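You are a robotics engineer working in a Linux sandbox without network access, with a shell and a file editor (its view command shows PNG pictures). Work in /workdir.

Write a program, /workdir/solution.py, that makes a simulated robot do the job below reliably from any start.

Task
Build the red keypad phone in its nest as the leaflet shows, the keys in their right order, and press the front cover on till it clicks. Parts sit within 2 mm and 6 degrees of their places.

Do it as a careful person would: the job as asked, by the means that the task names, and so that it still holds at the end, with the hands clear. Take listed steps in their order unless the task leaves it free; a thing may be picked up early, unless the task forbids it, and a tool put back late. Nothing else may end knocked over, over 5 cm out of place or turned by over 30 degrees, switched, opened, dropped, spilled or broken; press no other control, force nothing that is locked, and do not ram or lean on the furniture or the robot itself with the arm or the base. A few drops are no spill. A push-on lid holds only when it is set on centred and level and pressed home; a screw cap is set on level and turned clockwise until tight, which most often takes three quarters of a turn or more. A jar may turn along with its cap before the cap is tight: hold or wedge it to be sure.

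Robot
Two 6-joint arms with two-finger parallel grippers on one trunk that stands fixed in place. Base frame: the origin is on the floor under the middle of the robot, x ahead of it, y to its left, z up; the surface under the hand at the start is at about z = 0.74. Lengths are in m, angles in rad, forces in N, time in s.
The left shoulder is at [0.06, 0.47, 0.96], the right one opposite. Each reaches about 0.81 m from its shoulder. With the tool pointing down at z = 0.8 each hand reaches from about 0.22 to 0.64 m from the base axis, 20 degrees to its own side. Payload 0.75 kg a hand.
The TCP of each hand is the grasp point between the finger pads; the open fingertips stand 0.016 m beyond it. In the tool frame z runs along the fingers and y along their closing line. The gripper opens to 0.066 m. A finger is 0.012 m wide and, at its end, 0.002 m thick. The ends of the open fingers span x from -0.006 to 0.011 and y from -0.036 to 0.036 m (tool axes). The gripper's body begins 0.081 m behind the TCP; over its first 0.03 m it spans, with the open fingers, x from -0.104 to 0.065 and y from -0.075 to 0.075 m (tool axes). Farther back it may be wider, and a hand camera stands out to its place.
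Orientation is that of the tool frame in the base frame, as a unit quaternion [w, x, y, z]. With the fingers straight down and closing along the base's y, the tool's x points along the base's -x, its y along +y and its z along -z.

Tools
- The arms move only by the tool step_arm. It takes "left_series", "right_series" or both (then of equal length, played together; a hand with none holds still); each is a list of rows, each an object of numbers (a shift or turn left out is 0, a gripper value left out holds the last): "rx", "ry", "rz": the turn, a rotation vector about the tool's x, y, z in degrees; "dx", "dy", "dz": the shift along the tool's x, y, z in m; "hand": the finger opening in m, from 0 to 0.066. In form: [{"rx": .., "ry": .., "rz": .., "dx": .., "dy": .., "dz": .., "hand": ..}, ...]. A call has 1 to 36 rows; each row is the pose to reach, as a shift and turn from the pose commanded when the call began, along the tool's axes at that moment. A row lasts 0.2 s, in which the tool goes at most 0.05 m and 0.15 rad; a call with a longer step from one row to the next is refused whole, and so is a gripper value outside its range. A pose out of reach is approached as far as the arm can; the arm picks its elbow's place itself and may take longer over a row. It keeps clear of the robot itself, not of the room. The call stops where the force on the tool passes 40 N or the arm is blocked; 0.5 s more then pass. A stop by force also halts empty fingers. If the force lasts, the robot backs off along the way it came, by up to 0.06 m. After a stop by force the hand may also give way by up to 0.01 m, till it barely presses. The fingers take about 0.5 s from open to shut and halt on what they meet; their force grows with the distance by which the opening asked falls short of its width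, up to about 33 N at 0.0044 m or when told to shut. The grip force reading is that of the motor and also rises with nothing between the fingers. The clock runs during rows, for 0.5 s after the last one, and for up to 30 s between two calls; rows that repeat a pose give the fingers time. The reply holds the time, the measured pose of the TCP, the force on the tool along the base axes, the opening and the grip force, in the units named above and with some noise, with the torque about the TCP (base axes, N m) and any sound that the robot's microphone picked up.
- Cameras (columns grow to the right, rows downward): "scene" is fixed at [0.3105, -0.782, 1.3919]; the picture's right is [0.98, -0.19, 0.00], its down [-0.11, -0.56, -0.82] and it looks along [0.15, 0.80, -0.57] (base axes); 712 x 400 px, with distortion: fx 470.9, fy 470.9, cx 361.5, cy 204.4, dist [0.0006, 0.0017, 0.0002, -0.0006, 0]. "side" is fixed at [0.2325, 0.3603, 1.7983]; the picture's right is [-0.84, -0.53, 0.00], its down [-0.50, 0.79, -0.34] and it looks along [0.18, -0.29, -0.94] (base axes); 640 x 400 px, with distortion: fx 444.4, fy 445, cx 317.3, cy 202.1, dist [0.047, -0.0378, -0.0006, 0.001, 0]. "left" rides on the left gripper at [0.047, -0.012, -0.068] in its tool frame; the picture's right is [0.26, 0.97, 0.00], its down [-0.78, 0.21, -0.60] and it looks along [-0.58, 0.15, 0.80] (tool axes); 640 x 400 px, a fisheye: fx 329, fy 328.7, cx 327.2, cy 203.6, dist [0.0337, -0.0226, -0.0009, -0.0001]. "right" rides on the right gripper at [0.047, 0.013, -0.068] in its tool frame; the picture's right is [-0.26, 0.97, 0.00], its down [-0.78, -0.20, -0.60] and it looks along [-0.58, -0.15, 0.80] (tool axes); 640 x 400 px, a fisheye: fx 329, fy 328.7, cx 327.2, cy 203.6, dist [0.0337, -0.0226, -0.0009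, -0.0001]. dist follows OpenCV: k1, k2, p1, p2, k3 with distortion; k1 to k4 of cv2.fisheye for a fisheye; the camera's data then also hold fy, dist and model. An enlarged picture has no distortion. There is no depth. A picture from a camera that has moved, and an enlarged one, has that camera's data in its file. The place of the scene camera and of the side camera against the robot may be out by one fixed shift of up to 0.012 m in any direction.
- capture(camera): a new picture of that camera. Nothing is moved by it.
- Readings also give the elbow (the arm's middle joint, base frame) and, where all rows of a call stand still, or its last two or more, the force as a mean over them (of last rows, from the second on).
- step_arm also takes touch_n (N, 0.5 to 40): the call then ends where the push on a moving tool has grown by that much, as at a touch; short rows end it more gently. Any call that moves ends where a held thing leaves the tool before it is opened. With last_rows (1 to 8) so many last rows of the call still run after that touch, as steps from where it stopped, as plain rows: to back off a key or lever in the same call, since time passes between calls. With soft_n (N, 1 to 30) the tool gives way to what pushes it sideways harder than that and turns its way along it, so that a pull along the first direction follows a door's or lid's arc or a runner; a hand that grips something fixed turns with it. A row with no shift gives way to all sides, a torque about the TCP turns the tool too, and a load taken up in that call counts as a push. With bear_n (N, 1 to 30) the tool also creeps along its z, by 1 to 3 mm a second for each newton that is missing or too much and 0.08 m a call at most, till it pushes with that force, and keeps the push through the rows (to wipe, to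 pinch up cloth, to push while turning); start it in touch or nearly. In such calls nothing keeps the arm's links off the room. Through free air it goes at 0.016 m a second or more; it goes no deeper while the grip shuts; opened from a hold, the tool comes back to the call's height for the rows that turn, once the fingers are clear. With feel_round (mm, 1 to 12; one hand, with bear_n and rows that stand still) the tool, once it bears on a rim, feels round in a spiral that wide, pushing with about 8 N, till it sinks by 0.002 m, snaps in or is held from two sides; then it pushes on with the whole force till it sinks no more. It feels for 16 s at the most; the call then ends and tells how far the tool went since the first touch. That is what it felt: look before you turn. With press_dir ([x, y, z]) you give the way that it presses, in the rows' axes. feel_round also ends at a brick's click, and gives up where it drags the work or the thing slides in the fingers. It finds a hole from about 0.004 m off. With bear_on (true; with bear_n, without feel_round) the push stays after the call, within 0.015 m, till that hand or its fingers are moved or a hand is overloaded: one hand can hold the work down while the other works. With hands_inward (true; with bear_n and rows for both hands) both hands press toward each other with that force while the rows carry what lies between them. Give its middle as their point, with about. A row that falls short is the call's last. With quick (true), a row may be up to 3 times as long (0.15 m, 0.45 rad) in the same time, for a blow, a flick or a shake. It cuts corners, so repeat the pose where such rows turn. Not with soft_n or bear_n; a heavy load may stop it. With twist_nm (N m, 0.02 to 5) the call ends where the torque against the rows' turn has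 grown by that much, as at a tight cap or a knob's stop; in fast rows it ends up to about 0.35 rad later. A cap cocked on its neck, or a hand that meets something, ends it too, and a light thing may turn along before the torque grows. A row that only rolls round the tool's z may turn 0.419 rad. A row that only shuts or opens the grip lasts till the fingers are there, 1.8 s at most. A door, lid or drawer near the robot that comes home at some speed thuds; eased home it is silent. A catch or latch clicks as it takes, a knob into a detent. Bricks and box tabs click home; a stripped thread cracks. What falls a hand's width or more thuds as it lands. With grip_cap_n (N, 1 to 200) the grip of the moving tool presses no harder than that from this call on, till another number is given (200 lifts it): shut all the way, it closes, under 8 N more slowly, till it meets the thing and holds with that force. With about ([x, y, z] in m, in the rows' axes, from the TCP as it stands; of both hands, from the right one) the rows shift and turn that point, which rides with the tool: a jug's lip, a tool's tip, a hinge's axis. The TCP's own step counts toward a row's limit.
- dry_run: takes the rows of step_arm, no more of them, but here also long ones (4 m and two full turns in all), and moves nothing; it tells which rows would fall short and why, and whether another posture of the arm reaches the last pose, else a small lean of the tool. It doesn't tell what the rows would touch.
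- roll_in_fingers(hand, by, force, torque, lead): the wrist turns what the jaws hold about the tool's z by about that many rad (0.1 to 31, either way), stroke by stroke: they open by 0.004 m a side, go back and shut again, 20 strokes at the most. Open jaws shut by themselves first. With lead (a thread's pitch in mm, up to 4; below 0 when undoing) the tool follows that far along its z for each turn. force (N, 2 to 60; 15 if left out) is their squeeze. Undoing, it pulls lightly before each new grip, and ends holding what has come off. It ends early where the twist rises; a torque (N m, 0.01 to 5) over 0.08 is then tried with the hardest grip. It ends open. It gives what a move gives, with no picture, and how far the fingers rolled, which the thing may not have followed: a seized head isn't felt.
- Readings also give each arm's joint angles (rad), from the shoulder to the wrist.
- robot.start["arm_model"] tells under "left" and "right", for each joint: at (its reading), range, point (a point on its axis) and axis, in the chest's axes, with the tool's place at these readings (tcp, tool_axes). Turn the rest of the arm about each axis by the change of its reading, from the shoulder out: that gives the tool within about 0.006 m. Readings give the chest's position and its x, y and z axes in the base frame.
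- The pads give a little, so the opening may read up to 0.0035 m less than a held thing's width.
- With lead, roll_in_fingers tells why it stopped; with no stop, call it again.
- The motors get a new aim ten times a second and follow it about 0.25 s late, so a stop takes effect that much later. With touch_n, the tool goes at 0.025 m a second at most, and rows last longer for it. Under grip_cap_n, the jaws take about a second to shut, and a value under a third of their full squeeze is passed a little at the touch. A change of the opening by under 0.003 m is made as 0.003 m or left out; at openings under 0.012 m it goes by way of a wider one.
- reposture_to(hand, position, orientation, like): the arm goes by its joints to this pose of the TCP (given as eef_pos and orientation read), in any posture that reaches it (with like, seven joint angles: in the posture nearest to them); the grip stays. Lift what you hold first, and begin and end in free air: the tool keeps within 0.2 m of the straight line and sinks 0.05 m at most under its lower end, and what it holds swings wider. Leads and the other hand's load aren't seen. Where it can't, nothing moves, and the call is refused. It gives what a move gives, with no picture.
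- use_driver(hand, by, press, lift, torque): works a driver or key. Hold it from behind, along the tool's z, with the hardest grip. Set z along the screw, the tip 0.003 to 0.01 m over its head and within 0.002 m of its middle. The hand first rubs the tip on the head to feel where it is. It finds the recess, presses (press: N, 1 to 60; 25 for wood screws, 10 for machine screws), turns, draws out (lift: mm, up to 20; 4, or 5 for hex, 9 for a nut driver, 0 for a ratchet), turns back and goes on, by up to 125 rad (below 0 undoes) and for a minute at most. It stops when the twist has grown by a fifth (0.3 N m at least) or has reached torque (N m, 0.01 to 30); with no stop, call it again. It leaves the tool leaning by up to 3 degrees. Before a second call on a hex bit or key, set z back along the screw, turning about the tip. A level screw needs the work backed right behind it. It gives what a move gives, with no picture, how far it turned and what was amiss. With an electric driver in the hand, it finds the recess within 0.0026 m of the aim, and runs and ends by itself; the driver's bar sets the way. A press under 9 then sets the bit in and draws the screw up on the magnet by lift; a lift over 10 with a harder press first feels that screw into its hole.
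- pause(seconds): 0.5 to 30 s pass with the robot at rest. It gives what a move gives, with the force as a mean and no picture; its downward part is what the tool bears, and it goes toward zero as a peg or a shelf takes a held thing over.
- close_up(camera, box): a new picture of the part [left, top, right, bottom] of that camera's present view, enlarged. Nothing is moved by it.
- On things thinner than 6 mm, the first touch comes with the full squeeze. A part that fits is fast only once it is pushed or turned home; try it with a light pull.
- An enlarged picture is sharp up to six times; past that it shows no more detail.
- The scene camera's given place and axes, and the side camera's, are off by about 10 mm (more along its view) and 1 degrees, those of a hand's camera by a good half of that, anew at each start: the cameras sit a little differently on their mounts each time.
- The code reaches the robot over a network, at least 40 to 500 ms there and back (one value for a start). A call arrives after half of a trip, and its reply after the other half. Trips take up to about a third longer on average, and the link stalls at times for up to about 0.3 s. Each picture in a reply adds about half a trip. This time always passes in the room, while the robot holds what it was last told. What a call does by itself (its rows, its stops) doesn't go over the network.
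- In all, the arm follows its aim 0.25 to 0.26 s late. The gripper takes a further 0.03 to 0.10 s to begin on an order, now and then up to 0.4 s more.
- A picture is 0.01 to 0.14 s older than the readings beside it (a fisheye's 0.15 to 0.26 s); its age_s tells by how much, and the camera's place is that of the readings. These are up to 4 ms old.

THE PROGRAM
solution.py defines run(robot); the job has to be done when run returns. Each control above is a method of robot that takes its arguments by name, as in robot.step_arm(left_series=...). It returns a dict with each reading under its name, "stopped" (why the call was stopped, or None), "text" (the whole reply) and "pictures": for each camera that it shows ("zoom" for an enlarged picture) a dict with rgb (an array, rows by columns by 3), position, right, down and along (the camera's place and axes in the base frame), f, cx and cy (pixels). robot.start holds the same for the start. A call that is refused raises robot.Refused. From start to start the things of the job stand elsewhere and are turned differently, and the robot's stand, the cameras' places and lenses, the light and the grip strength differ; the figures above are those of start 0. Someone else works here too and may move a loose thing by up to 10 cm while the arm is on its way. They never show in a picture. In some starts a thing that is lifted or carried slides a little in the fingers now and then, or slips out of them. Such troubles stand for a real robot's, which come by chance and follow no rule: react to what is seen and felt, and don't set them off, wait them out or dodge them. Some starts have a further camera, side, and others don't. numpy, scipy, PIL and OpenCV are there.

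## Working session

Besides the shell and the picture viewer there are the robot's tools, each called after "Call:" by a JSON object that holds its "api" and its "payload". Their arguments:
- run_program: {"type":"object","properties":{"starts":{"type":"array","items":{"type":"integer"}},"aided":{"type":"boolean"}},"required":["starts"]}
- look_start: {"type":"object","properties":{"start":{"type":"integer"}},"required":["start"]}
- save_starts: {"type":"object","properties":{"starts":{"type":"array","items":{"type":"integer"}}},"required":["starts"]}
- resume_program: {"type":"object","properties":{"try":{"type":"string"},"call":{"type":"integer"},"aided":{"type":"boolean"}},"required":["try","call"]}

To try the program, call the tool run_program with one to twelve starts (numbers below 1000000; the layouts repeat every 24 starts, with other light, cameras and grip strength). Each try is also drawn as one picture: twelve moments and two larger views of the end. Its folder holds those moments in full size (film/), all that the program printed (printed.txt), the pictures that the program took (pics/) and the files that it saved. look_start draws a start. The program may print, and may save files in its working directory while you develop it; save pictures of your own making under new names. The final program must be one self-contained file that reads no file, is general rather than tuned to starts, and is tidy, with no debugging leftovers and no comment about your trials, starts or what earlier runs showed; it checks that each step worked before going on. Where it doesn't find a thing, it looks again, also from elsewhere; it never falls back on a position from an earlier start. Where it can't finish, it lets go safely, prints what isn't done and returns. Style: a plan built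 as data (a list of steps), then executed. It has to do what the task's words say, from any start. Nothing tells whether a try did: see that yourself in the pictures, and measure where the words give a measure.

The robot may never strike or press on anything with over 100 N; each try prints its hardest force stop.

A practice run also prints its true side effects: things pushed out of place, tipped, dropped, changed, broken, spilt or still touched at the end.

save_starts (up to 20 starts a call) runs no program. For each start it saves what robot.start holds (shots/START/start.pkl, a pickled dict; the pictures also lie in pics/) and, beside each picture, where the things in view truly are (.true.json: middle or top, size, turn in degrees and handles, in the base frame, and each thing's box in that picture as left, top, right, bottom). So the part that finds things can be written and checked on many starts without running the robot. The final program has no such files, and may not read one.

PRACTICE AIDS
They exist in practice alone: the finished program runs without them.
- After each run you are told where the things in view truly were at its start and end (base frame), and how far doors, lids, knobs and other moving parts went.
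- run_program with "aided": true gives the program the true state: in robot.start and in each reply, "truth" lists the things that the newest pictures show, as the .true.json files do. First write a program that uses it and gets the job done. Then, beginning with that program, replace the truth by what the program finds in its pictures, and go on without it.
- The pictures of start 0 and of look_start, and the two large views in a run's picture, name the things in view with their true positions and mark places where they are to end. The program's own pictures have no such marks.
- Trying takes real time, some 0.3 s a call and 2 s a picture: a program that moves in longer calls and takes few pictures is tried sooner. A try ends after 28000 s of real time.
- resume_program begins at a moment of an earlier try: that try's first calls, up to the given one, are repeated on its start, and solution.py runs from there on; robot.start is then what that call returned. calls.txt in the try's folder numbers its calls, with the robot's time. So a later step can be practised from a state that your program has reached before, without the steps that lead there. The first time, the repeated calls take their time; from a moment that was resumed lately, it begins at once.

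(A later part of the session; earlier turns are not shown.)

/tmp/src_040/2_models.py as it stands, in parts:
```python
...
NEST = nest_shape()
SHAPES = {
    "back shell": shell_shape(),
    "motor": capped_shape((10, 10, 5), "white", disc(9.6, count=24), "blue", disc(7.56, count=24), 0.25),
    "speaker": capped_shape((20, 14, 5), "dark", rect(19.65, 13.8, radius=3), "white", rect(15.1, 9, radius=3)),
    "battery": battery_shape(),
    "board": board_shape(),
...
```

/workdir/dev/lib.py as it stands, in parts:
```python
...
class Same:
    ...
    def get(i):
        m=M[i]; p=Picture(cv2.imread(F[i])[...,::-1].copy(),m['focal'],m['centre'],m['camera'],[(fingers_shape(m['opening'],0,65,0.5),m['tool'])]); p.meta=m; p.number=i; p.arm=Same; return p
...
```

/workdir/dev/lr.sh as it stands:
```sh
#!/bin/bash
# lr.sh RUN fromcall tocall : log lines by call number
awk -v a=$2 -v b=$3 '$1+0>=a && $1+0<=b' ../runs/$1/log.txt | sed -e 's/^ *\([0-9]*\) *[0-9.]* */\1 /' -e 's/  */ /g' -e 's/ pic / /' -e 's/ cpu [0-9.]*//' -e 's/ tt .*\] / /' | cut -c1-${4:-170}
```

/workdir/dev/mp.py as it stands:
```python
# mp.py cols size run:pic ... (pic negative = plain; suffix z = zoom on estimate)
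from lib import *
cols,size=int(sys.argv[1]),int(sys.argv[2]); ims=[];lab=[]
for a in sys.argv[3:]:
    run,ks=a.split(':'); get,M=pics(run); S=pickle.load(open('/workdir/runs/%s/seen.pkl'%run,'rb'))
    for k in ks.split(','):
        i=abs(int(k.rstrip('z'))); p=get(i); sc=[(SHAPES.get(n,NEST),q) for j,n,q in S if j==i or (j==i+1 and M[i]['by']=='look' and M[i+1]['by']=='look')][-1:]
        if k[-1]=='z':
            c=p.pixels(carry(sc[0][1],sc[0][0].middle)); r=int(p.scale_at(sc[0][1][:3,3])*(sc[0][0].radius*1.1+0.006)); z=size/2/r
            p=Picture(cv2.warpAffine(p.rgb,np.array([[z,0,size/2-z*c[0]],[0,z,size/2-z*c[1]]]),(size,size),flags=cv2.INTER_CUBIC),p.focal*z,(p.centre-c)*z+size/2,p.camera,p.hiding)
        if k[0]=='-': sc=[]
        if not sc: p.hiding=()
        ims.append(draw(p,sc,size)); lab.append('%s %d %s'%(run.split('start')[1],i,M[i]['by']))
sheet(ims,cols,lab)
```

Call:
{"api": "run_program", "payload": {"starts": [36,37,38,39,40,185,42,43,44,45,46,47]}}

```text
start 36: the program ran to its end; ended at 6190 s after 3055 calls; force stops 0; side effects: none; picture: runs/040_start36/film.png
truly, at the start (base frame, m): red back shell middle [0.336, 0.014, 0.746], turned 118.0 degrees; white battery middle [0.629, 0.184, 0.743], turned -95.0 degrees; ringer speaker middle [0.49, 0.232, 0.753], turned -90.0 degrees; vibration motor middle [0.49, 0.282, 0.753], turned -90.0 degrees; keypad board middle [0.622, 0.383, 0.741], turned -88.0 degrees; small display middle [0.607, -0.097, 0.747], turned -83.0 degrees; earpiece middle [0.49, 0.332, 0.753], turned -90.0 degrees; key frame middle [0.528, -0.088, 0.752], turned -75.0 degrees; call key row middle [0.612, -0.227, 0.743], turned -90.0 degrees; key row one to three middle [0.404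, -0.148, 0.743], turned -108.0 degrees; key row four to six middle [0.681, -0.205, 0.743], turned -95.0 degrees; key row seven to nine middle [0.466, -0.07, 0.743], turned -100.0 degrees; star key row middle [0.425, -0.088, 0.743], turned -94.0 degrees; red front cover middle [0.544, -0.314, 0.744], turned 169.0 degrees
truly, at the end (base frame, m): red back shell middle [0.537, 0.028, 0.756], turned -90.0 degrees; white battery middle [0.629, 0.184, 0.743], turned -95.0 degrees; ringer speaker middle [0.49, 0.232, 0.753], turned -90.0 degrees; vibration motor middle [0.349, 0.023, 0.745], turned 163.0 degrees; keypad board middle [0.622, 0.383, 0.741], turned -88.0 degrees; small display middle [0.607, -0.097, 0.747], turned -83.0 degrees; earpiece middle [0.49, 0.332, 0.753], turned -90.0 degrees; key frame middle [0.533, -0.093, 0.752], turned -66.0 degrees; call key row middle [0.612, -0.227, 0.743], turned -90.0 degrees; key row one to three middle [0.404, -0.148, 0.743], turned -108.0 degrees; key row four to six middle [0.681, -0.205, 0.743], turned -95.0 degrees; key row seven to nine middle [0.466, -0.07, 0.743], turned -100.0 degrees; star key row middle [0.425, -0.088, 0.743], turned -94.0 degrees; red front cover middle [0.544, -0.314, 0.744], turned 169.0 degrees; stubby screwdriver middle [0.33, -0.808, 0.756], turned -86.0 degrees
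Stopped: the motor is not to be found. Not done: seat the motor, seat the speaker, seat the battery, seat the board, seat the earpiece, seat the display, seat the key frame, seat the call row, seat the row 123, seat the row 456, seat the row 789, seat the row *0#, seat the front cover, press the front cover.

start 37: the program ran to its end; ended at 2093 s after 1139 calls; force stops 0; side effects: none; picture: runs/040_start37/film.png
truly, at the start (base frame, m): red back shell middle [0.359, 0.06, 0.746], turned -26.0 degrees; white battery middle [0.579, 0.283, 0.754], turned -91.0 degrees; ringer speaker middle [0.49, 0.282, 0.753], turned -90.0 degrees; vibration motor middle [0.49, 0.332, 0.753], turned -90.0 degrees; keypad board middle [0.592, 0.407, 0.752], turned -86.0 degrees; small display middle [0.622, -0.016, 0.75], turned -99.0 degrees; earpiece middle [0.49, 0.383, 0.753], turned -90.0 degrees; key frame middle [0.492, -0.052, 0.75], turned -91.0 degrees; call key row middle [0.608, -0.127, 0.754], turned -95.0 degrees; key row one to three middle [0.487, -0.125, 0.754], turned -96.0 degrees; key row four to six middle [0.68, -0.147, 0.743], turned -85.0 degrees; key row seven to nine middle [0.571, -0.105, 0.75], turned -92.0 degrees; star key row middle [0.432, -0.127, 0.743], turned -119.0 degrees; red front cover middle [0.642, -0.233, 0.744], turned -80.0 degrees; jaw screw middle [0.42, -0.745, 0.755], turned -90.0 degrees; stubby screwdriver middle [0.33, -0.757, 0.756], turned -86.0 degrees
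truly, at the end (base frame, m): red back shell middle [0.537, 0.078, 0.756], turned -90.0 degrees; white battery middle [0.517, 0.078, 0.754], turned -90.0 degrees; ringer speaker middle [0.569, 0.088, 0.754], turned -90.0 degrees; vibration motor middle [0.569, 0.063, 0.754], turned -84.0 degrees; keypad board middle [0.535, 0.078, 0.759], turned -90.0 degrees; small display middle [0.561, 0.078, 0.76], turned -90.0 degrees; earpiece middle [0.587, 0.077, 0.76], turned -91.0 degrees; key frame middle [0.508, 0.078, 0.76], turned -89.0 degrees; call key row middle [0.533, 0.079, 0.762], turned -89.0 degrees; key row one to three middle [0.522, 0.078, 0.762], turned -89.0 degrees; key row four to six middle [0.511, 0.078, 0.762], turned -89.0 degrees; key row seven to nine middle [0.5, 0.077, 0.762], turned -89.0 degrees; star key row middle [0.489, 0.077, 0.762], turned -89.0 degrees; red front cover middle [0.535, 0.078, 0.76], turned -90.0 degrees; stubby screwdriver middle [0.33, -0.757, 0.756], turned -86.0 degrees; jaw screw middle [0.42, -0.745, 0.755], turned -90.0 degrees

start 38: the program ran to its end; ended at 1632 s after 1041 calls; force stops 0; side effects: none; picture: runs/040_start38/film.png
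truly, at the start (base frame, m): red back shell middle [0.414, 0.113, 0.746], turned 115.0 degrees; white battery middle [0.645, 0.2, 0.743], turned -79.0 degrees; ringer speaker middle [0.49, 0.232, 0.753], turned -90.0 degrees; vibration motor middle [0.49, 0.282, 0.753], turned -90.0 degrees; keypad board middle [0.594, 0.316, 0.752], turned -65.0 degrees; small display middle [0.611, -0.089, 0.748], turned -93.0 degrees; earpiece middle [0.49, 0.332, 0.753], turned -90.0 degrees; key frame middle [0.496, -0.089, 0.752], turned -94.0 degrees; call key row middle [0.618, -0.2, 0.75], turned -88.0 degrees; key row one to three middle [0.442, -0.178, 0.743], turned -73.0 degrees; key row four to six middle [0.688, -0.181, 0.743], turned -83.0 degrees; key row seven to nine middle [0.491, -0.155, 0.75], turned -91.0 degrees; star key row middle [0.417, -0.094, 0.743], turned -60.0 degrees; red front cover middle [0.616, -0.32, 0.744], turned 60.0 degrees; jaw screw middle [0.42, -0.795, 0.755], turned -90.0 degrees; stubby screwdriver middle [0.33, -0.808, 0.756], turned -86.0 degrees
truly, at the end (base frame, m): red back shell middle [0.537, 0.028, 0.756], turned -90.0 degrees; white battery middle [0.517, 0.028, 0.754], turned -90.0 degrees; ringer speaker middle [0.569, 0.038, 0.754], turned -90.0 degrees; vibration motor middle [0.568, 0.013, 0.754], turned -92.0 degrees; keypad board middle [0.535, 0.028, 0.759], turned -90.0 degrees; small display middle [0.562, 0.028, 0.76], turned -90.0 degrees; earpiece middle [0.587, 0.028, 0.76], turned -90.0 degrees; key frame middle [0.508, 0.028, 0.76], turned -90.0 degrees; call key row middle [0.533, 0.028, 0.762], turned -90.0 degrees; key row one to three middle [0.522, 0.028, 0.762], turned -90.0 degrees; key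 row four to six middle [0.511, 0.027, 0.762], turned -90.0 degrees; key row seven to nine middle [0.5, 0.028, 0.762], turned -90.0 degrees; star key row middle [0.489, 0.027, 0.762], turned -89.0 degrees; red front cover middle [0.535, 0.028, 0.76], turned -89.0 degrees; stubby screwdriver middle [0.33, -0.808, 0.756], turned -86.0 degrees; jaw screw middle [0.42, -0.795, 0.755], turned -90.0 degrees

start 39: the program ran to its end; ended at 1554 s after 975 calls; force stops 0; side effects: none; picture: runs/040_start39/film.png
truly, at the start (base frame, m): red back shell middle [0.481, 0.159, 0.746], turned -99.0 degrees; white battery middle [0.638, 0.273, 0.743], turned -94.0 degrees; ringer speaker middle [0.49, 0.232, 0.753], turned -90.0 degrees; vibration motor middle [0.49, 0.282, 0.753], turned -90.0 degrees; keypad board middle [0.589, 0.368, 0.749], turned -82.0 degrees; small display middle [0.636, -0.103, 0.752], turned -79.0 degrees; earpiece middle [0.49, 0.333, 0.753], turned -90.0 degrees; key frame middle [0.487, -0.096, 0.75], turned -76.0 degrees; call key row middle [0.598, -0.219, 0.743], turned -89.0 degrees; key row one to three middle [0.41, -0.089, 0.743], turned -58.0 degrees; key row four to six middle [0.627, -0.194, 0.752], turned -94.0 degrees; key row seven to nine middle [0.554, -0.159, 0.752], turned -86.0 degrees; star key row middle [0.498, -0.216, 0.743], turned -89.0 degrees; red front cover middle [0.719, -0.295, 0.744], turned 70.0 degrees; jaw screw middle [0.42, -0.795, 0.755], turned -90.0 degrees; stubby screwdriver middle [0.33, -0.807, 0.756], turned -86.0 degrees
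truly, at the end (base frame, m): red back shell middle [0.537, 0.028, 0.756], turned -90.0 degrees; white battery middle [0.517, 0.028, 0.754], turned -90.0 degrees; ringer speaker middle [0.569, 0.039, 0.754], turned -90.0 degrees; vibration motor middle [0.569, 0.013, 0.754], turned -89.0 degrees; keypad board middle [0.535, 0.028, 0.759], turned -90.0 degrees; small display middle [0.563, 0.028, 0.76], turned -90.0 degrees; earpiece middle [0.588, 0.028, 0.76], turned -89.0 degrees; key frame middle [0.508, 0.028, 0.76], turned -90.0 degrees; call key row middle [0.533, 0.028, 0.762], turned -90.0 degrees; key row one to three middle [0.523, 0.028, 0.762], turned -90.0 degrees; key row four to six middle [0.511, 0.028, 0.762], turned -91.0 degrees; key row seven to nine middle [0.501, 0.027, 0.762], turned -90.0 degrees; star key row middle [0.489, 0.028, 0.762], turned -91.0 degrees; red front cover middle [0.535, 0.028, 0.76], turned -90.0 degrees; stubby screwdriver middle [0.33, -0.807, 0.756], turned -86.0 degrees

start 40: the program ran to its end; ended at 2251 s after 1188 calls; force stops 0; side effects: none; picture: runs/040_start40/film.png
truly, at the start (base frame, m): red back shell middle [0.367, 0.108, 0.746], turned -167.0 degrees; white battery middle [0.543, 0.185, 0.743], turned -105.0 degrees; ringer speaker middle [0.49, 0.232, 0.753], turned -90.0 degrees; keypad board middle [0.68, 0.324, 0.748], turned -58.0 degrees; small display middle [0.64, -0.066, 0.75], turned -74.0 degrees; key frame middle [0.423, -0.054, 0.741], turned -121.0 degrees; call key row middle [0.602, -0.226, 0.743], turned -87.0 degrees; key row one to three middle [0.476, -0.139, 0.743], turned -103.0 degrees; key row four to six middle [0.65, -0.217, 0.743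], turned -82.0 degrees; key row seven to nine middle [0.436, -0.186, 0.743], turned -80.0 degrees; star key row middle [0.588, -0.085, 0.743], turned -88.0 degrees; red front cover middle [0.445, -0.364, 0.744], turned -44.0 degrees; stubby screwdriver middle [0.33, -0.807, 0.756], turned -86.0 degrees; jaw screw middle [0.42, -0.795, 0.755], turned -90.0 degrees; blue holder jaw middle [0.525, -0.818, 0.748], turned 180.0 degrees; green main board middle [0.33, -1.028, 0.753], turned -90.0 degrees
truly, at the end (base frame, m): red back shell middle [0.537, 0.027, 0.756], turned -90.0 degrees; white battery middle [0.517, 0.028, 0.754], turned -90.0 degrees; ringer speaker middle [0.568, 0.038, 0.754], turned -90.0 degrees; keypad board middle [0.763, 0.3, 0.741], turned -53.0 degrees; small display middle [0.64, -0.066, 0.75], turned -74.0 degrees; key frame middle [0.423, -0.054, 0.741], turned -121.0 degrees; call key row middle [0.602, -0.226, 0.743], turned -87.0 degrees; key row one to three middle [0.476, -0.139, 0.743], turned -103.0 degrees; key row four to six middle [0.65, -0.217, 0.743], turned -82.0 degrees; key row seven to nine middle [0.436, -0.186, 0.743], turned -80.0 degrees; star key row middle [0.588, -0.085, 0.743], turned -88.0 degrees; red front cover middle [0.445, -0.364, 0.744], turned -44.0 degrees; stubby screwdriver middle [0.33, -0.807, 0.756], turned -86.0 degrees
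Stopped: no hand can take the board and put it down. Not done: seat the board, seat the earpiece, seat the display, seat the key frame, seat the call row, seat the row 123, seat the row 456, seat the row 789, seat the row *0#, seat the front cover, press the front cover.

start 185: the program ran to its end; ended at 2289 s after 1214 calls; force stops 0; side effects: none; picture: runs/040_start185/film.png
truly, at the start (base frame, m): red back shell middle [0.339, 0.23, 0.746], turned 161.0 degrees; white battery middle [0.623, 0.218, 0.743], turned -130.0 degrees; ringer speaker middle [0.49, 0.282, 0.753], turned -90.0 degrees; vibration motor middle [0.49, 0.332, 0.753], turned -90.0 degrees; keypad board middle [0.58, 0.439, 0.743], turned -120.0 degrees; small display middle [0.641, -0.04, 0.753], turned -96.0 degrees; earpiece middle [0.49, 0.382, 0.753], turned -90.0 degrees; key frame middle [0.452, -0.057, 0.741], turned -74.0 degrees; call key row middle [0.53, -0.184, 0.743], turned -62.0 degrees; key row one to three middle [0.383, -0.118, 0.743], turned -52.0 degrees; key row four to six middle [0.615, -0.192, 0.743], turned -103.0 degrees; key row seven to nine middle [0.578, -0.089, 0.743], turned -87.0 degrees; star key row middle [0.625, -0.129, 0.754], turned -100.0 degrees; red front cover middle [0.622, -0.316, 0.744], turned -72.0 degrees
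truly, at the end (base frame, m): red back shell middle [0.537, 0.078, 0.756], turned -90.0 degrees; white battery middle [0.516, 0.078, 0.754], turned -90.0 degrees; ringer speaker middle [0.568, 0.089, 0.754], turned -90.0 degrees; keypad board middle [0.534, 0.078, 0.759], turned -90.0 degrees; small display middle [0.561, 0.078, 0.76], turned -90.0 degrees; key frame middle [0.508, 0.077, 0.76], turned -91.0 degrees; call key row middle [0.533, 0.077, 0.762], turned -91.0 degrees; key row one to three middle [0.522, 0.077, 0.762], turned -91.0 degrees; key row four to six middle [0.511, 0.077, 0.762], turned -91.0 degrees; key row seven to nine middle [0.5, 0.077, 0.762], turned -91.0 degrees; star key row middle [0.489, 0.078, 0.762], turned -91.0 degrees; red front cover middle [0.535, 0.078, 0.76], turned -91.0 degrees; stubby screwdriver middle [0.33, -0.758, 0.756], turned -86.0 degrees; blue holder jaw middle [0.525, -0.768, 0.748], turned 180.0 degrees

start 42: the program ran to its end; ended at 1517 s after 919 calls; force stops 0; side effects: none; picture: runs/040_start42/film.png
truly, at the start (base frame, m): red back shell middle [0.342, 0.252, 0.746], turned -139.0 degrees; white battery middle [0.471, 0.132, 0.743], turned -120.0 degrees; ringer speaker middle [0.49, 0.232, 0.753], turned -90.0 degrees; vibration motor middle [0.49, 0.282, 0.753], turned -90.0 degrees; keypad board middle [0.59, 0.312, 0.751], turned -110.0 degrees; small display middle [0.636, -0.095, 0.753], turned -107.0 degrees; earpiece middle [0.49, 0.332, 0.753], turned -90.0 degrees; key frame middle [0.513, -0.081, 0.752], turned -71.0 degrees; call key row middle [0.603, -0.158, 0.751], turned -84.0 degrees; key row one to three middle [0.375, -0.112, 0.743], turned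 -124.0 degrees; key row four to six middle [0.642, -0.163, 0.753], turned -87.0 degrees; key row seven to nine middle [0.558, -0.22, 0.743], turned -93.0 degrees; star key row middle [0.428, -0.159, 0.743], turned -98.0 degrees; red front cover middle [0.682, -0.327, 0.744], turned 124.0 degrees
truly, at the end (base frame, m): red back shell middle [0.537, 0.027, 0.756], turned -90.0 degrees; white battery middle [0.517, 0.027, 0.754], turned -90.0 degrees; ringer speaker middle [0.569, 0.038, 0.754], turned -91.0 degrees; vibration motor middle [0.568, 0.013, 0.754], turned -99.0 degrees; keypad board middle [0.535, 0.028, 0.759], turned -90.0 degrees; small display middle [0.561, 0.028, 0.76], turned -90.0 degrees; earpiece middle [0.587, 0.028, 0.76], turned -90.0 degrees; key frame middle [0.508, 0.027, 0.76], turned -90.0 degrees; call key row middle [0.532, 0.028, 0.762], turned -90.0 degrees; key row one to three middle [0.521, 0.028, 0.762], turned -90.0 degrees; key row four to six middle [0.51, 0.028, 0.762], turned -90.0 degrees; key row seven to nine middle [0.499, 0.028, 0.762], turned -90.0 degrees; star key row middle [0.488, 0.027, 0.762], turned -90.0 degrees; red front cover middle [0.535, 0.027, 0.76], turned -89.0 degrees; stubby screwdriver middle [0.33, -0.808, 0.756], turned -86.0 degrees; jaw screw middle [0.42, -0.795, 0.755], turned -90.0 degrees

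start 43: the program ran to its end; ended at 1632 s after 949 calls; force stops 0; side effects: none; picture: runs/040_start43/film.png
truly, at the start (base frame, m): red back shell middle [0.384, -0.094, 0.746], turned -125.0 degrees; white battery middle [0.62, 0.161, 0.743], turned -81.0 degrees; ringer speaker middle [0.49, 0.232, 0.753], turned -90.0 degrees; keypad board middle [0.661, 0.361, 0.75], turned -89.0 degrees; small display middle [0.615, -0.082, 0.75], turned -106.0 degrees; key frame middle [0.522, -0.085, 0.752], turned -108.0 degrees; call key row middle [0.59, -0.159, 0.752], turned -91.0 degrees; key row one to three middle [0.496, -0.192, 0.754], turned -90.0 degrees; key row four to six middle [0.626, -0.194, 0.752], turned -90.0 degrees; key row seven to nine middle [0.44, -0.209, 0.743], turned -73.0 degrees; star key row middle [0.546, -0.161, 0.752], turned -88.0 degrees; red front cover middle [0.578, -0.329, 0.744], turned 13.0 degrees; stubby screwdriver middle [0.33, -0.807, 0.756], turned -86.0 degrees; jaw screw middle [0.42, -0.795, 0.755], turned -90.0 degrees; blue holder jaw middle [0.525, -0.818, 0.748], turned 180.0 degrees; green main board middle [0.33, -1.028, 0.753], turned -90.0 degrees
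truly, at the end (base frame, m): red back shell middle [0.537, 0.028, 0.756], turned -90.0 degrees; white battery middle [0.516, 0.028, 0.754], turned -90.0 degrees; ringer speaker middle [0.569, 0.039, 0.754], turned -90.0 degrees; keypad board middle [0.534, 0.028, 0.759], turned -90.0 degrees; small display middle [0.561, 0.028, 0.76], turned -90.0 degrees; key frame middle [0.508, 0.028, 0.76], turned -90.0 degrees; call key row middle [0.532, 0.028, 0.762], turned -90.0 degrees; key row one to three middle [0.522, 0.028, 0.762], turned -90.0 degrees; key row four to six middle [0.51, 0.028, 0.762], turned -90.0 degrees; key row seven to nine middle [0.5, 0.028, 0.762], turned -90.0 degrees; star key row middle [0.489, 0.028, 0.762], turned -90.0 degrees; red front cover middle [0.535, 0.028, 0.76], turned -89.0 degrees; stubby screwdriver middle [0.33, -0.807, 0.756], turned -86.0 degrees

start 44: the program ran to its end; ended at 1551 s after 951 calls; force stops 0; side effects: none; picture: runs/040_start44/film.png
truly, at the start (base frame, m): red back shell middle [0.396, 0.204, 0.746], turned -156.0 degrees; white battery middle [0.563, 0.183, 0.743], turned -93.0 degrees; ringer speaker middle [0.49, 0.232, 0.753], turned -90.0 degrees; vibration motor middle [0.49, 0.282, 0.753], turned -90.0 degrees; keypad board middle [0.68, 0.354, 0.748], turned -113.0 degrees; small display middle [0.632, -0.09, 0.753], turned -85.0 degrees; earpiece middle [0.49, 0.332, 0.753], turned -90.0 degrees; key frame middle [0.472, -0.082, 0.747], turned -96.0 degrees; call key row middle [0.594, -0.158, 0.751], turned -95.0 degrees; key row one to three middle [0.378, -0.058, 0.743], turned -107.0 degrees; key row four to six middle [0.64, -0.16, 0.752], turned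 -105.0 degrees; key row seven to nine middle [0.564, -0.197, 0.751], turned -91.0 degrees; star key row middle [0.398, -0.186, 0.743], turned -89.0 degrees; red front cover middle [0.626, -0.3, 0.744], turned 2.0 degrees
truly, at the end (base frame, m): red back shell middle [0.537, 0.027, 0.756], turned -90.0 degrees; white battery middle [0.517, 0.027, 0.754], turned -90.0 degrees; ringer speaker middle [0.569, 0.038, 0.754], turned -90.0 degrees; vibration motor middle [0.569, 0.012, 0.754], turned -91.0 degrees; keypad board middle [0.535, 0.027, 0.759], turned -90.0 degrees; small display middle [0.562, 0.027, 0.76], turned -90.0 degrees; earpiece middle [0.587, 0.027, 0.76], turned -90.0 degrees; key frame middle [0.508, 0.027, 0.76], turned -90.0 degrees; call key row middle [0.533, 0.027, 0.762], turned -90.0 degrees; key row one to three middle [0.522, 0.027, 0.762], turned -91.0 degrees; key row four to six middle [0.511, 0.027, 0.762], turned -91.0 degrees; key row seven to nine middle [0.5, 0.027, 0.762], turned -91.0 degrees; star key row middle [0.489, 0.027, 0.762], turned -91.0 degrees; red front cover middle [0.535, 0.027, 0.76], turned -90.0 degrees; stubby screwdriver middle [0.33, -0.808, 0.756], turned -86.0 degrees; jaw screw middle [0.42, -0.795, 0.755], turned -90.0 degrees

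start 45: the program ran to its end; ended at 1591 s after 999 calls; force stops 5, the hardest at 41 N; side effects: none; picture: runs/040_start45/film.png
truly, at the start (base frame, m): red back shell middle [0.344, 0.062, 0.746], turned 108.0 degrees; white battery middle [0.464, 0.146, 0.743], turned -104.0 degrees; ringer speaker middle [0.49, 0.232, 0.753], turned -90.0 degrees; vibration motor middle [0.49, 0.282, 0.753], turned -90.0 degrees; keypad board middle [0.542, 0.388, 0.741], turned -96.0 degrees; small display middle [0.632, -0.08, 0.753], turned -117.0 degrees; earpiece middle [0.49, 0.332, 0.753], turned -90.0 degrees; key frame middle [0.526, -0.11, 0.749], turned -92.0 degrees; call key row middle [0.534, -0.235, 0.743], turned -65.0 degrees; key row one to three middle [0.427, -0.133, 0.743], turned -112.0 degrees; key row four to six middle [0.626, -0.234, 0.743], turned -105.0 degrees; key row seven to nine middle [0.64, -0.173, 0.754], turned -89.0 degrees; star key row middle [0.568, -0.175, 0.754], turned -99.0 degrees; red front cover middle [0.733, -0.259, 0.744], turned 17.0 degrees
truly, at the end (base frame, m): red back shell middle [0.537, 0.028, 0.756], turned -90.0 degrees; white battery middle [0.517, 0.028, 0.754], turned -90.0 degrees; ringer speaker middle [0.569, 0.039, 0.754], turned -90.0 degrees; vibration motor middle [0.569, 0.013, 0.754], turned -91.0 degrees; keypad board middle [0.534, 0.028, 0.759], turned -90.0 degrees; small display middle [0.56, 0.033, 0.762], turned -85.0 degrees; earpiece middle [0.587, 0.028, 0.76], turned -90.0 degrees; key frame middle [0.507, 0.028, 0.76], turned -90.0 degrees; call key row middle [0.533, 0.027, 0.762], turned -90.0 degrees; key row one to three middle [0.521, 0.028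, 0.762], turned -90.0 degrees; key row four to six middle [0.51, 0.028, 0.762], turned -90.0 degrees; key row seven to nine middle [0.499, 0.028, 0.762], turned -90.0 degrees; star key row middle [0.488, 0.028, 0.762], turned -90.0 degrees; red front cover middle [0.535, 0.028, 0.76], turned -89.0 degrees; stubby screwdriver middle [0.33, -0.808, 0.756], turned -86.0 degrees

start 46: the program ran to its end; ended at 6996 s after 3379 calls; force stops 0; side effects: none; picture: runs/040_start46/film.png
truly, at the start (base frame, m): red back shell middle [0.392, 0.164, 0.746], turned 156.0 degrees; white battery middle [0.653, 0.245, 0.743], turned -91.0 degrees; ringer speaker middle [0.49, 0.232, 0.753], turned -90.0 degrees; vibration motor middle [0.49, 0.282, 0.753], turned -90.0 degrees; keypad board middle [0.579, 0.312, 0.75], turned -87.0 degrees; small display middle [0.607, -0.085, 0.748], turned -85.0 degrees; earpiece middle [0.49, 0.332, 0.753], turned -90.0 degrees; key frame middle [0.4, -0.031, 0.741], turned -69.0 degrees; call key row middle [0.614, -0.214, 0.743], turned -92.0 degrees; key row one to three middle [0.38, -0.133, 0.743], turned -82.0 degrees; key row four to six middle [0.657, -0.155, 0.751], turned -76.0 degrees; key row seven to nine middle [0.567, -0.158, 0.751], turned -82.0 degrees; star key row middle [0.44, -0.163, 0.743], turned -106.0 degrees; red front cover middle [0.549, -0.359, 0.744], turned 3.0 degrees
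truly, at the end (base frame, m): red back shell middle [0.532, 0.022, 0.759], turned -84.0 degrees; white battery middle [0.653, 0.245, 0.743], turned -91.0 degrees; ringer speaker middle [0.49, 0.232, 0.753], turned -90.0 degrees; keypad board middle [0.579, 0.312, 0.75], turned -87.0 degrees; small display middle [0.607, -0.085, 0.748], turned -85.0 degrees; earpiece middle [0.49, 0.332, 0.753], turned -90.0 degrees; key frame middle [0.4, -0.031, 0.741], turned -69.0 degrees; call key row middle [0.614, -0.214, 0.743], turned -92.0 degrees; key row one to three middle [0.38, -0.133, 0.743], turned -82.0 degrees; key row four to six middle [0.657, -0.155, 0.751], turned -76.0 degrees; key row seven to nine middle [0.567, -0.158, 0.751], turned -82.0 degrees; star key row middle [0.44, -0.163, 0.743], turned -106.0 degrees; red front cover middle [0.549, -0.359, 0.744], turned 3.0 degrees; stubby screwdriver middle [0.33, -0.808, 0.756], turned -86.0 degrees; jaw screw middle [0.42, -0.795, 0.755], turned -90.0 degrees; jaw screw middle [0.42, -0.831, 0.755], turned -90.0 degrees
Stopped: the motor is not to be found. Not done: seat the motor, seat the speaker, seat the battery, seat the board, seat the earpiece, seat the display, seat the key frame, seat the call row, seat the row 123, seat the row 456, seat the row 789, seat the row *0#, seat the front cover, press the front cover.

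start 47: the program ran to its end; ended at 1520 s after 837 calls; force stops 0; side effects: none; picture: runs/040_start47/film.png
truly, at the start (base frame, m): red back shell middle [0.387, 0.126, 0.746], turned -43.0 degrees; white battery middle [0.586, 0.141, 0.743], turned -72.0 degrees; ringer speaker middle [0.49, 0.232, 0.753], turned -90.0 degrees; vibration motor middle [0.49, 0.282, 0.753], turned -90.0 degrees; keypad board middle [0.564, 0.394, 0.741], turned -95.0 degrees; small display middle [0.629, -0.088, 0.753], turned -75.0 degrees; earpiece middle [0.495, 0.339, 0.751], turned -61.0 degrees; key frame middle [0.517, -0.094, 0.752], turned -76.0 degrees; call key row middle [0.612, -0.162, 0.753], turned -83.0 degrees; key row one to three middle [0.421, -0.165, 0.743], turned -106.0 degrees; key row four to six middle [0.691, -0.201, 0.743], turned -121.0 degrees; key row seven to nine middle [0.652, -0.194, 0.752], turned -86.0 degrees; star key row middle [0.473, -0.177, 0.754], turned -78.0 degrees; red front cover middle [0.52, -0.244, 0.744], turned -92.0 degrees
truly, at the end (base frame, m): red back shell middle [0.537, 0.028, 0.756], turned -90.0 degrees; white battery middle [0.517, 0.028, 0.754], turned -90.0 degrees; ringer speaker middle [0.569, 0.038, 0.754], turned -90.0 degrees; keypad board middle [0.535, 0.028, 0.759], turned -90.0 degrees; small display middle [0.562, 0.028, 0.76], turned -90.0 degrees; key frame middle [0.508, 0.028, 0.76], turned -90.0 degrees; call key row middle [0.532, 0.028, 0.762], turned -90.0 degrees; key row one to three middle [0.521, 0.028, 0.762], turned -90.0 degrees; key row four to six middle [0.51, 0.028, 0.762], turned -90.0 degrees; key row seven to nine middle [0.5, 0.028, 0.762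], turned -90.0 degrees; star key row middle [0.488, 0.028, 0.762], turned -89.0 degrees; red front cover middle [0.535, 0.028, 0.76], turned -88.0 degrees; stubby screwdriver middle [0.33, -0.807, 0.756], turned -86.0 degrees; jaw screw middle [0.42, -0.795, 0.755], turned -90.0 degrees; jaw screw middle [0.42, -0.831, 0.755], turned -90.0 degrees
```

```bash
cd /workdir/dev; grep -c TROUBLE ../runs/040_*/log.txt; grep -n -E '=====' ../runs/040_start36/log.txt | head -3; awk '/===== 1 /{f=1} f' ../runs/040_start36/log.txt | grep -v settle | sed -e 's/^ *\([0-9]*\) *[0-9.]* */\1 /' -e 's/  */ /g' -e 's/ cpu [0-9.]*//' | cut -c1-150 | head -70
```

```text
../runs/040_start185/log.txt:2
../runs/040_start36/log.txt:12
../runs/040_start37/log.txt:1
../runs/040_start38/log.txt:0
../runs/040_start39/log.txt:0
../runs/040_start40/log.txt:10
../runs/040_start42/log.txt:3
../runs/040_start43/log.txt:1
../runs/040_start44/log.txt:1
../runs/040_start45/log.txt:5
../runs/040_start46/log.txt:13
../runs/040_start47/log.txt:0
8: 139  238.4 ===== 0 back shell (resume at call 139)
26: 184  325.5 ===== 1 motor (resume at call 184)
184 ===== 1 motor (resume at call 184)
190 inspect motor True pic 52 [495.0 276.4 751.2|y-90.2 t1.2] 0.55 None
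190 plan l>seat c5.0 w10 o20 lean40 tip[1.4 0.8 4.5] tool tilt 40 [572.9 5.6 751.2|y-90.6 t0.1]
190 > pick
193 see pic 53 [495.2 276.5 751.1|y-90.4 t1.1] 0.84 d (-0.05 0.22 -0.15|-0.1 -0.1 -0.2) 
196 grip 0.0 -> 8.7 F 19.7
199 see pic 54 [495.0 275.8 781.5|y-90.4 t0.9] 0.79 d (0.40 0.10 0.08|-0.0 0.1 0.0) 
199 as held l>seat c1.4 w10 o66 lean40 tip[1.5 1. 4.9] tool tilt 40 [572.9 5.6 751.2|y-90.6 t0.1] room 2.1
199 > put_in_seat
203 phone pic 55 (-0.66 -0.26 0.62|-0.2 -0.2 0.1) 0.74 0.69 part off (0.05 0.60 9.76|0.3 0.2 0.0) h0.88 MOVED(-0.17 0.01 -0.10|-0.0 -0.0 0.0) 
209 phone pic 56 (-0.71 -0.20 0.67|-0.1 -0.2 -0.0) 0.72 0.67 part off (-0.89 1.15 4.60|-0.0 0.2 0.3) h0.87 
218 grip 14.0 -> 13.6 F 0.0
226 inspect motor True pic 58 [573.3 5.7 756.6|y-23.9 t92.2] 0.36 off (-0.09 0.44 5.40|-83.3 -50.2 54.8) ps 0.71 0.70 None
226 plan l~>top c23.2 w5 o22 lean2 tip[ 1.1 -3.5 2.5] tool tilt 40 [350.0 21.3 742.6|y180.0 t30.0]
226 > pick
229 TROUBLE in sight Lost the motor is not where it was pic 59
229 > recover
237 inspect motor True pic 61 [573.3 5.7 756.6|y-23.3 t92.1] 0.38 off (-0.10 0.46 5.38|-83.0 -50.7 55.1) ps 0.72 0.71 None
237 plan l~>top c23.1 w5 o22 lean2 tip[ 1.1 -3.5 2.5] tool tilt 40 [350.0 21.3 742.6|y180.0 t30.0]
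237 > pick
240 see pic 62 [573.3 5.7 756.6|y-23.3 t92.1] 0.38 d (0.00 0.00 0.00|0.0 0.0 0.0) 
264 grip 0.0 -> 3.7 F 13.3
267 see pic 63 [574.9 8.8 784.4|y-23.4 t91.8] 0.00 d (-0.00 -0.00 -0.00|0.0 0.0 0.0) 
267 as held l>top c15.3 w5 o66 lean2 tip[ 0. -2.6 2.4] tool tilt 40 [350.0 21.3 742.6|y180.0 t30.0] room 0.2
267 > put_on_table
272 land short -0.9 miss [-1.6 0.4 0.9 -0.7 -0.2 -0.3] q [59.3 60.9]
274 grip 9.0 -> 9.6 F 0.0
282 inspect motor False pic 65 [353.5 19.7 744.1|y-179.6 t30.7] 0.00 None
291 look_round motor 0
297 inspect motor False pic 70 [353.5 19.7 744.1|y-179.6 t30.7] 0.00 None
365 survey pic 92 missing ['motor']
376 look_round motor 0
450 survey pic 119 missing ['motor']
461 look_round motor 0
529 survey pic 144 missing []
540 look_round motor 0
548 inspect motor False pic 149 [422.4 -112.6 752.5|y-10.5 t94.8] 0.65 None
548 TROUBLE in advance Trouble the motor is not to be found pic 149
556 inspect motor False pic 151 [353.5 19.7 744.1|y-179.6 t30.7] 0.00 None
565 look_round motor 1
571 inspect motor False pic 156 [353.3 18.3 747.1|y-24.0 t99.9] 0.66 None
577 inspect motor False pic 158 [353.5 19.7 744.1|y-179.6 t30.7] 0.00 None
651 survey pic 182 missing []
662 look_round motor 0
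669 inspect motor False pic 187 [602.9 224.3 751.6|y-171.1 t86.3] 0.62 None
743 survey pic 211 missing []
754 look_round motor 0
760 inspect motor False pic 216 [349.6 19.5 750.5|y-17.3 t95.9] 0.63 None
834 survey pic 240 missing ['motor']
845 look_round motor 0
845 TROUBLE in advance Trouble the motor is not to be found pic 243
851 inspect motor False pic 245 [353.5 19.7 744.1|y-179.6 t30.7] 0.00 None
860 look_round motor 1
866 inspect motor False pic 250 [353.2 18.6 748.0|y-24.2 t100.5] 0.75 None
872 inspect motor False pic 252 [353.5 19.7 744.1|y-179.6 t30.7] 0.00 None
952 survey pic 278 missing ['motor']
963 look_round motor 0
1040 survey pic 306 missing []
1051 look_round motor 1
1057 inspect motor False pic 311 [351.0 19.4 750.0|y-19.2 t95.7] 0.71 None
1065 inspect motor False pic 313 [473.2 -59.8 748.7|y-18.0 t81.2] 0.73 None
1141 survey pic 337 missing []
1152 look_round motor 1
1160 inspect motor False pic 342 [670.9 -232.4 760.0|y-7.4 t86.7] 0.73 None
1166 inspect motor False pic 344 [565.8 -80.8 743.2|y-76.5 t83.1] 0.56 None
1166 TROUBLE in advance Trouble the motor is not to be found pic 344
1174 inspect motor False pic 346 [353.5 19.7 744.1|y-179.6 t30.7] 0.00 None
1183 look_round motor 0
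1189 inspect motor False pic 351 [353.5 19.7 744.1|y-179.6 t30.7] 0.00 None
1263 survey pic 375 missing ['motor']
```

```bash
cd /workdir/dev; export OMP_NUM_THREADS=1 OPENBLAS_NUM_THREADS=1; ./lr.sh 040_start36 203 226; python mp.py 5 270 040_start36:56z,57z,58z,59z,63z,64,65,-155,156z,250z
```

```text
203 phone 55 (-0.66 -0.26 0.62|-0.2 -0.2 0.1) 0.74 0.69 part off (0.05 0.60 9.76|0.3 0.2 0.0) h0.88 MOVED(-0.17 0.01 -0.10|-0.0 -0.0 0.0) 
207 settle n 3 miss [ 0.5 -0.4 0.5 0.1 -0.1 -0. ]
209 phone 56 (-0.71 -0.20 0.67|-0.1 -0.2 -0.0) 0.72 0.67 part off (-0.89 1.15 4.60|-0.0 0.2 0.3) h0.87 
217 settle n 8 miss [ 0. -0. -0.1 0.1 -0.1 -0. ]
218 grip 14.0 -> 13.6 F 0.0
226 inspect motor True 58 [573.3 5.7 756.6|y-23.9 t92.2] 0.36 off (-0.09 0.44 5.40|-83.3 -50.2 54.8) ps 0.71 0.70 None
226 plan l~>top c23.2 w5 o22 lean2 tip[ 1.1 -3.5 2.5] tool tilt 40 [350.0 21.3 742.6|y180.0 t30.0]
226 > pickTraceback (most recent call last):
  File "/workdir/dev/mp.py", line 9, in <module>
    c=p.pixels(carry(sc[0][1],sc[0][0].middle)); r=int(p.scale_at(sc[0][1][:3,3])*(sc[0][0].radius*1.1+0.006)); z=size/2/r
                     ~~^^^
IndexError: list index out of range
```

View /workdir/dev/v.png

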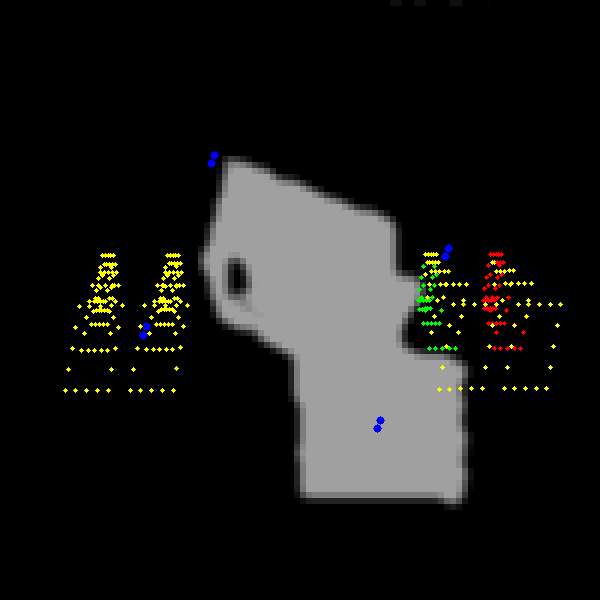

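```bash
cd /workdir; cat src/5_finding.py
```

```text
# ---------------------------------------------------------------- finding parts

DIGIT_ROWS = tuple(name for name in SHAPES if name.startswith("row "))
SYMMETRY = {"motor": 360, "speaker": 2, "earpiece": 2}
LEAST_SCORE = 0.42
LEAST_LIKENESS = {"back shell": 0.35, "key frame": 0.25, "motor": 0.55, "display": 0.3}
TINY, SMALL, MIDDLING = 0.015, 0.025, 0.035


def family_of(name):
    """The parts that look like this one but for their print."""
    return {other: SHAPES[other] for other in (DIGIT_ROWS if name in DIGIT_ROWS else [name])}


def faces_of(name):
    """The faces that a part is looked for with on top: a small one may have fallen any way."""
    return list(FACES) if SHAPES[name].radius < MIDDLING else ["top"]


def face_up(place):
    return max(FACES, key=lambda face: place[2, :3] @ FACES[face][2])


def resting(shape, rotation, spot):
    """The pose of a shape that is turned so and touches a surface at this spot."""
    corners = (shape.corners - shape.middle) @ rotation.T
    return pose(rotation, spot - UP * corners[:, 2].min() - rotation @ shape.middle)


def middle_of(name, estimate):
    return carry(estimate.pose, SHAPES[name].middle)


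def squared_up(name, estimate, like):
    """Of the poses in which a symmetric part looks the same, the one that is turned most like another."""
    step = 2 * np.pi / SYMMETRY.get(name, 1)
    spin = about_z(np.round(yaw_of(inverse(estimate.pose) @ like) / step) * step)
    both = np.kron(np.eye(2), spin)
    return Estimate(estimate.pose @ pose(spin), both.T @ estimate.covariance @ both, estimate.score)


def shows_top(picture, estimate):
    return unit(carry(inverse(estimate.pose), picture.camera[:3, 3]))[2] > 0.35


def conviction(picture, name, estimate):
    """How well a picture bears out a part, from 0 to 1."""
    shape = SHAPES[name]
    if estimate.score < LEAST_SCORE:
        return 0.0
    if shows_top(picture, estimate):
        alike, least = likeness(picture, shape, estimate.pose), LEAST_LIKENESS.get(name, 0.65)
    elif shape.radius > SMALL and abs(estimate.pose[2, 2]) < 0.3:
        alike, least = likeness(picture, shape, estimate.pose), 0.7
    else:
        alike, least = standing_out(picture, shape, estimate.pose), max(0.5, 0.33 / estimate.score)
    return estimate.score * alike if alike > least else 0.0


def rests_near(name, estimate, height):
    return -0.014 < carry(estimate.pose, SHAPES[name].corners)[:, 2].min() - height < 0.035


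def sightings_in(pictures, family, face, height, allowed, behind):
    """The convincing sightings of a family's members, as (conviction, name, estimate)."""
    shape = next(iter(family.values()))
    guesses = [(guess, picture) for picture in pictures
               for guess in search(picture, shape, face, height + 0.004, allowed, 2 + len(family), behind)]
    sightings = []
    for guess, picture in sorted(guesses, key=lambda pair: -pair[0].score)[:6 + 5 * len(family)]:
        name, seen = recognise(picture, family, guess, behind)
        if rests_near(name, seen, height) and allowed(middle_of(name, seen)):
            sightings.append((conviction(picture, name, seen), name, seen))
    return [sighting for sighting in sightings if sighting[0] > 0]


def find_parts(pictures, names, known, table, phone=()):
    """For each of the named parts that the pictures seem to show, where it may be, the likeliest place first.

    The nest is searched too if it is given, as a list of one (shape, pose) pair.
    """
    found = {}
    for upright, name in itertools.product((True, False), sorted(names, key=lambda name: -SHAPES[name].radius)):
        if name in found:
            continue
        others = {**known, **{other: places[0] for other, places in found.items() if face_up(places[0].pose) == "top"}}
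        taken = [(SHAPES[other], seen.pose) for other, seen in others.items()]
        allowed = table.may_hold(SHAPES[name], taken, bool(phone))
        family = family_of(name) if upright else {name: SHAPES[name]}
        sightings = [sighting for face in faces_of(name) if (face == "top") == upright
                     for sighting in sightings_in(pictures, family, face, table.height, allowed, phone)]
        for _, member, seen in sorted(sightings, key=lambda sighting: -sighting[0]):
            if member in names and all(np.linalg.norm((seen.pose - other.pose)[:2, 3]) > 0.015
                                       for other in found.get(member, ())):
                found.setdefault(member, []).append(seen)
    return found


def tilted_variants(name, guess):
    """A guess, and for a small part the same one leaning steeply to each side."""
    middle = SHAPES[name].middle
    axes = [guess.pose[:3, :3].T @ axis for axis in (guess.pose[:3, 0], np.cross(UP, guess.pose[:3, 0]))]
    leans = [turn(axis * angle) for axis in axes for angle in (-45 * DEG, 45 * DEG) if SHAPES[name].radius < SMALL]
    return [guess] + [Estimate(guess.pose @ turned_about(middle, lean), spread(3 * MM, 15 * DEG)) for lean in leans]


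def in_both(pictures, name, guess, behind):
    """A part as two pictures from different sides show it: (conviction, name, estimate)."""
    first, second = pictures
    name, seen = recognise(first, family_of(name), guess, behind)
    if seen.score < LEAST_SCORE:
        return 0.0, name, seen
    shape, ray = SHAPES[name], unit(seen.pose[:3, 3] - first.camera[:3, 3])
    other = max((fit(second, shape, Estimate(shifted(seen.pose, ray * depth * MM), spread(4 * MM, 6 * DEG)), behind)
                 for depth in ((0, -4, 4) if shape.radius < SMALL else (0,))), key=lambda estimate: estimate.score)
    both = fused(seen, other)
    near = Estimate(both.pose, spread(0.5 * MM, DEG))
    checks = [(picture, fit(picture, shape, near, behind)) for picture in pictures]
    (least, poorer), (most, better) = sorted(((conviction(check[0], name, check[1]), check) for check in checks),
                                             key=lambda pair: pair[0])
    one_will_do = shows_top(*better) and poorer[1].score > 0.6 * LEAST_SCORE
    return max(least, one_will_do * most / 2), name, both


def study(pictures, name, guess, height, behind=()):
    """The best account of what lies near a guess, from two close pictures."""
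    centre, shape = middle_of(name, guess), SHAPES[name]
    ground, orders = max(centre[2] - shape.middle[2], height), (pictures, pictures[::-1])

    def best_of(guesses, order):
        return max([best] + [in_both(order, name, each, behind) for each in guesses], key=lambda account: account[0])

    best = 0.0, name, guess
    for order in orders:
        best = best_of([guess], order)
    for face, order in itertools.product(faces_of(name), orders):
        if best[0] > 0.4 and tilt_of(best[2].pose) < 35 * DEG:
            break
        for other in search(order[0], shape, face, ground, lambda points: np.hypot(*(points - centre).T[:2]) < 0.025,
                            1, behind):
            best = best_of(tilted_variants(name, other), order)
    for order in orders if shape.radius < TINY and best[0] < 0.2 else ():
        best = best_of([Estimate(resting(shape, about_z(yaw) @ FACES[face], np.append(centre[:2], ground)),
                                 spread(3 * MM, 15 * DEG))
                        for face in ("near side", "foot") for yaw in np.arange(0, 180, 30) * DEG], order)
    return best
```

```bash
cd /workdir/dev; export OMP_NUM_THREADS=1 OPENBLAS_NUM_THREADS=1; python - <<'E'
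s=open('mp.py').read()
s=s.replace("        if k[-1]=='z':","        sc=sc or ([(SHAPES.get(n,NEST),q) for j,n,q in S if j<i][-1:] if k[-1]=='z' else [])\n        if k[-1]=='z':")
open('mp.py','w').write(s)
E
python mp.py 5 270 040_start36:56z,57z,58z,59z,63z,-64z,-65z,155z,156z,250z
```

```text
(no output)
```

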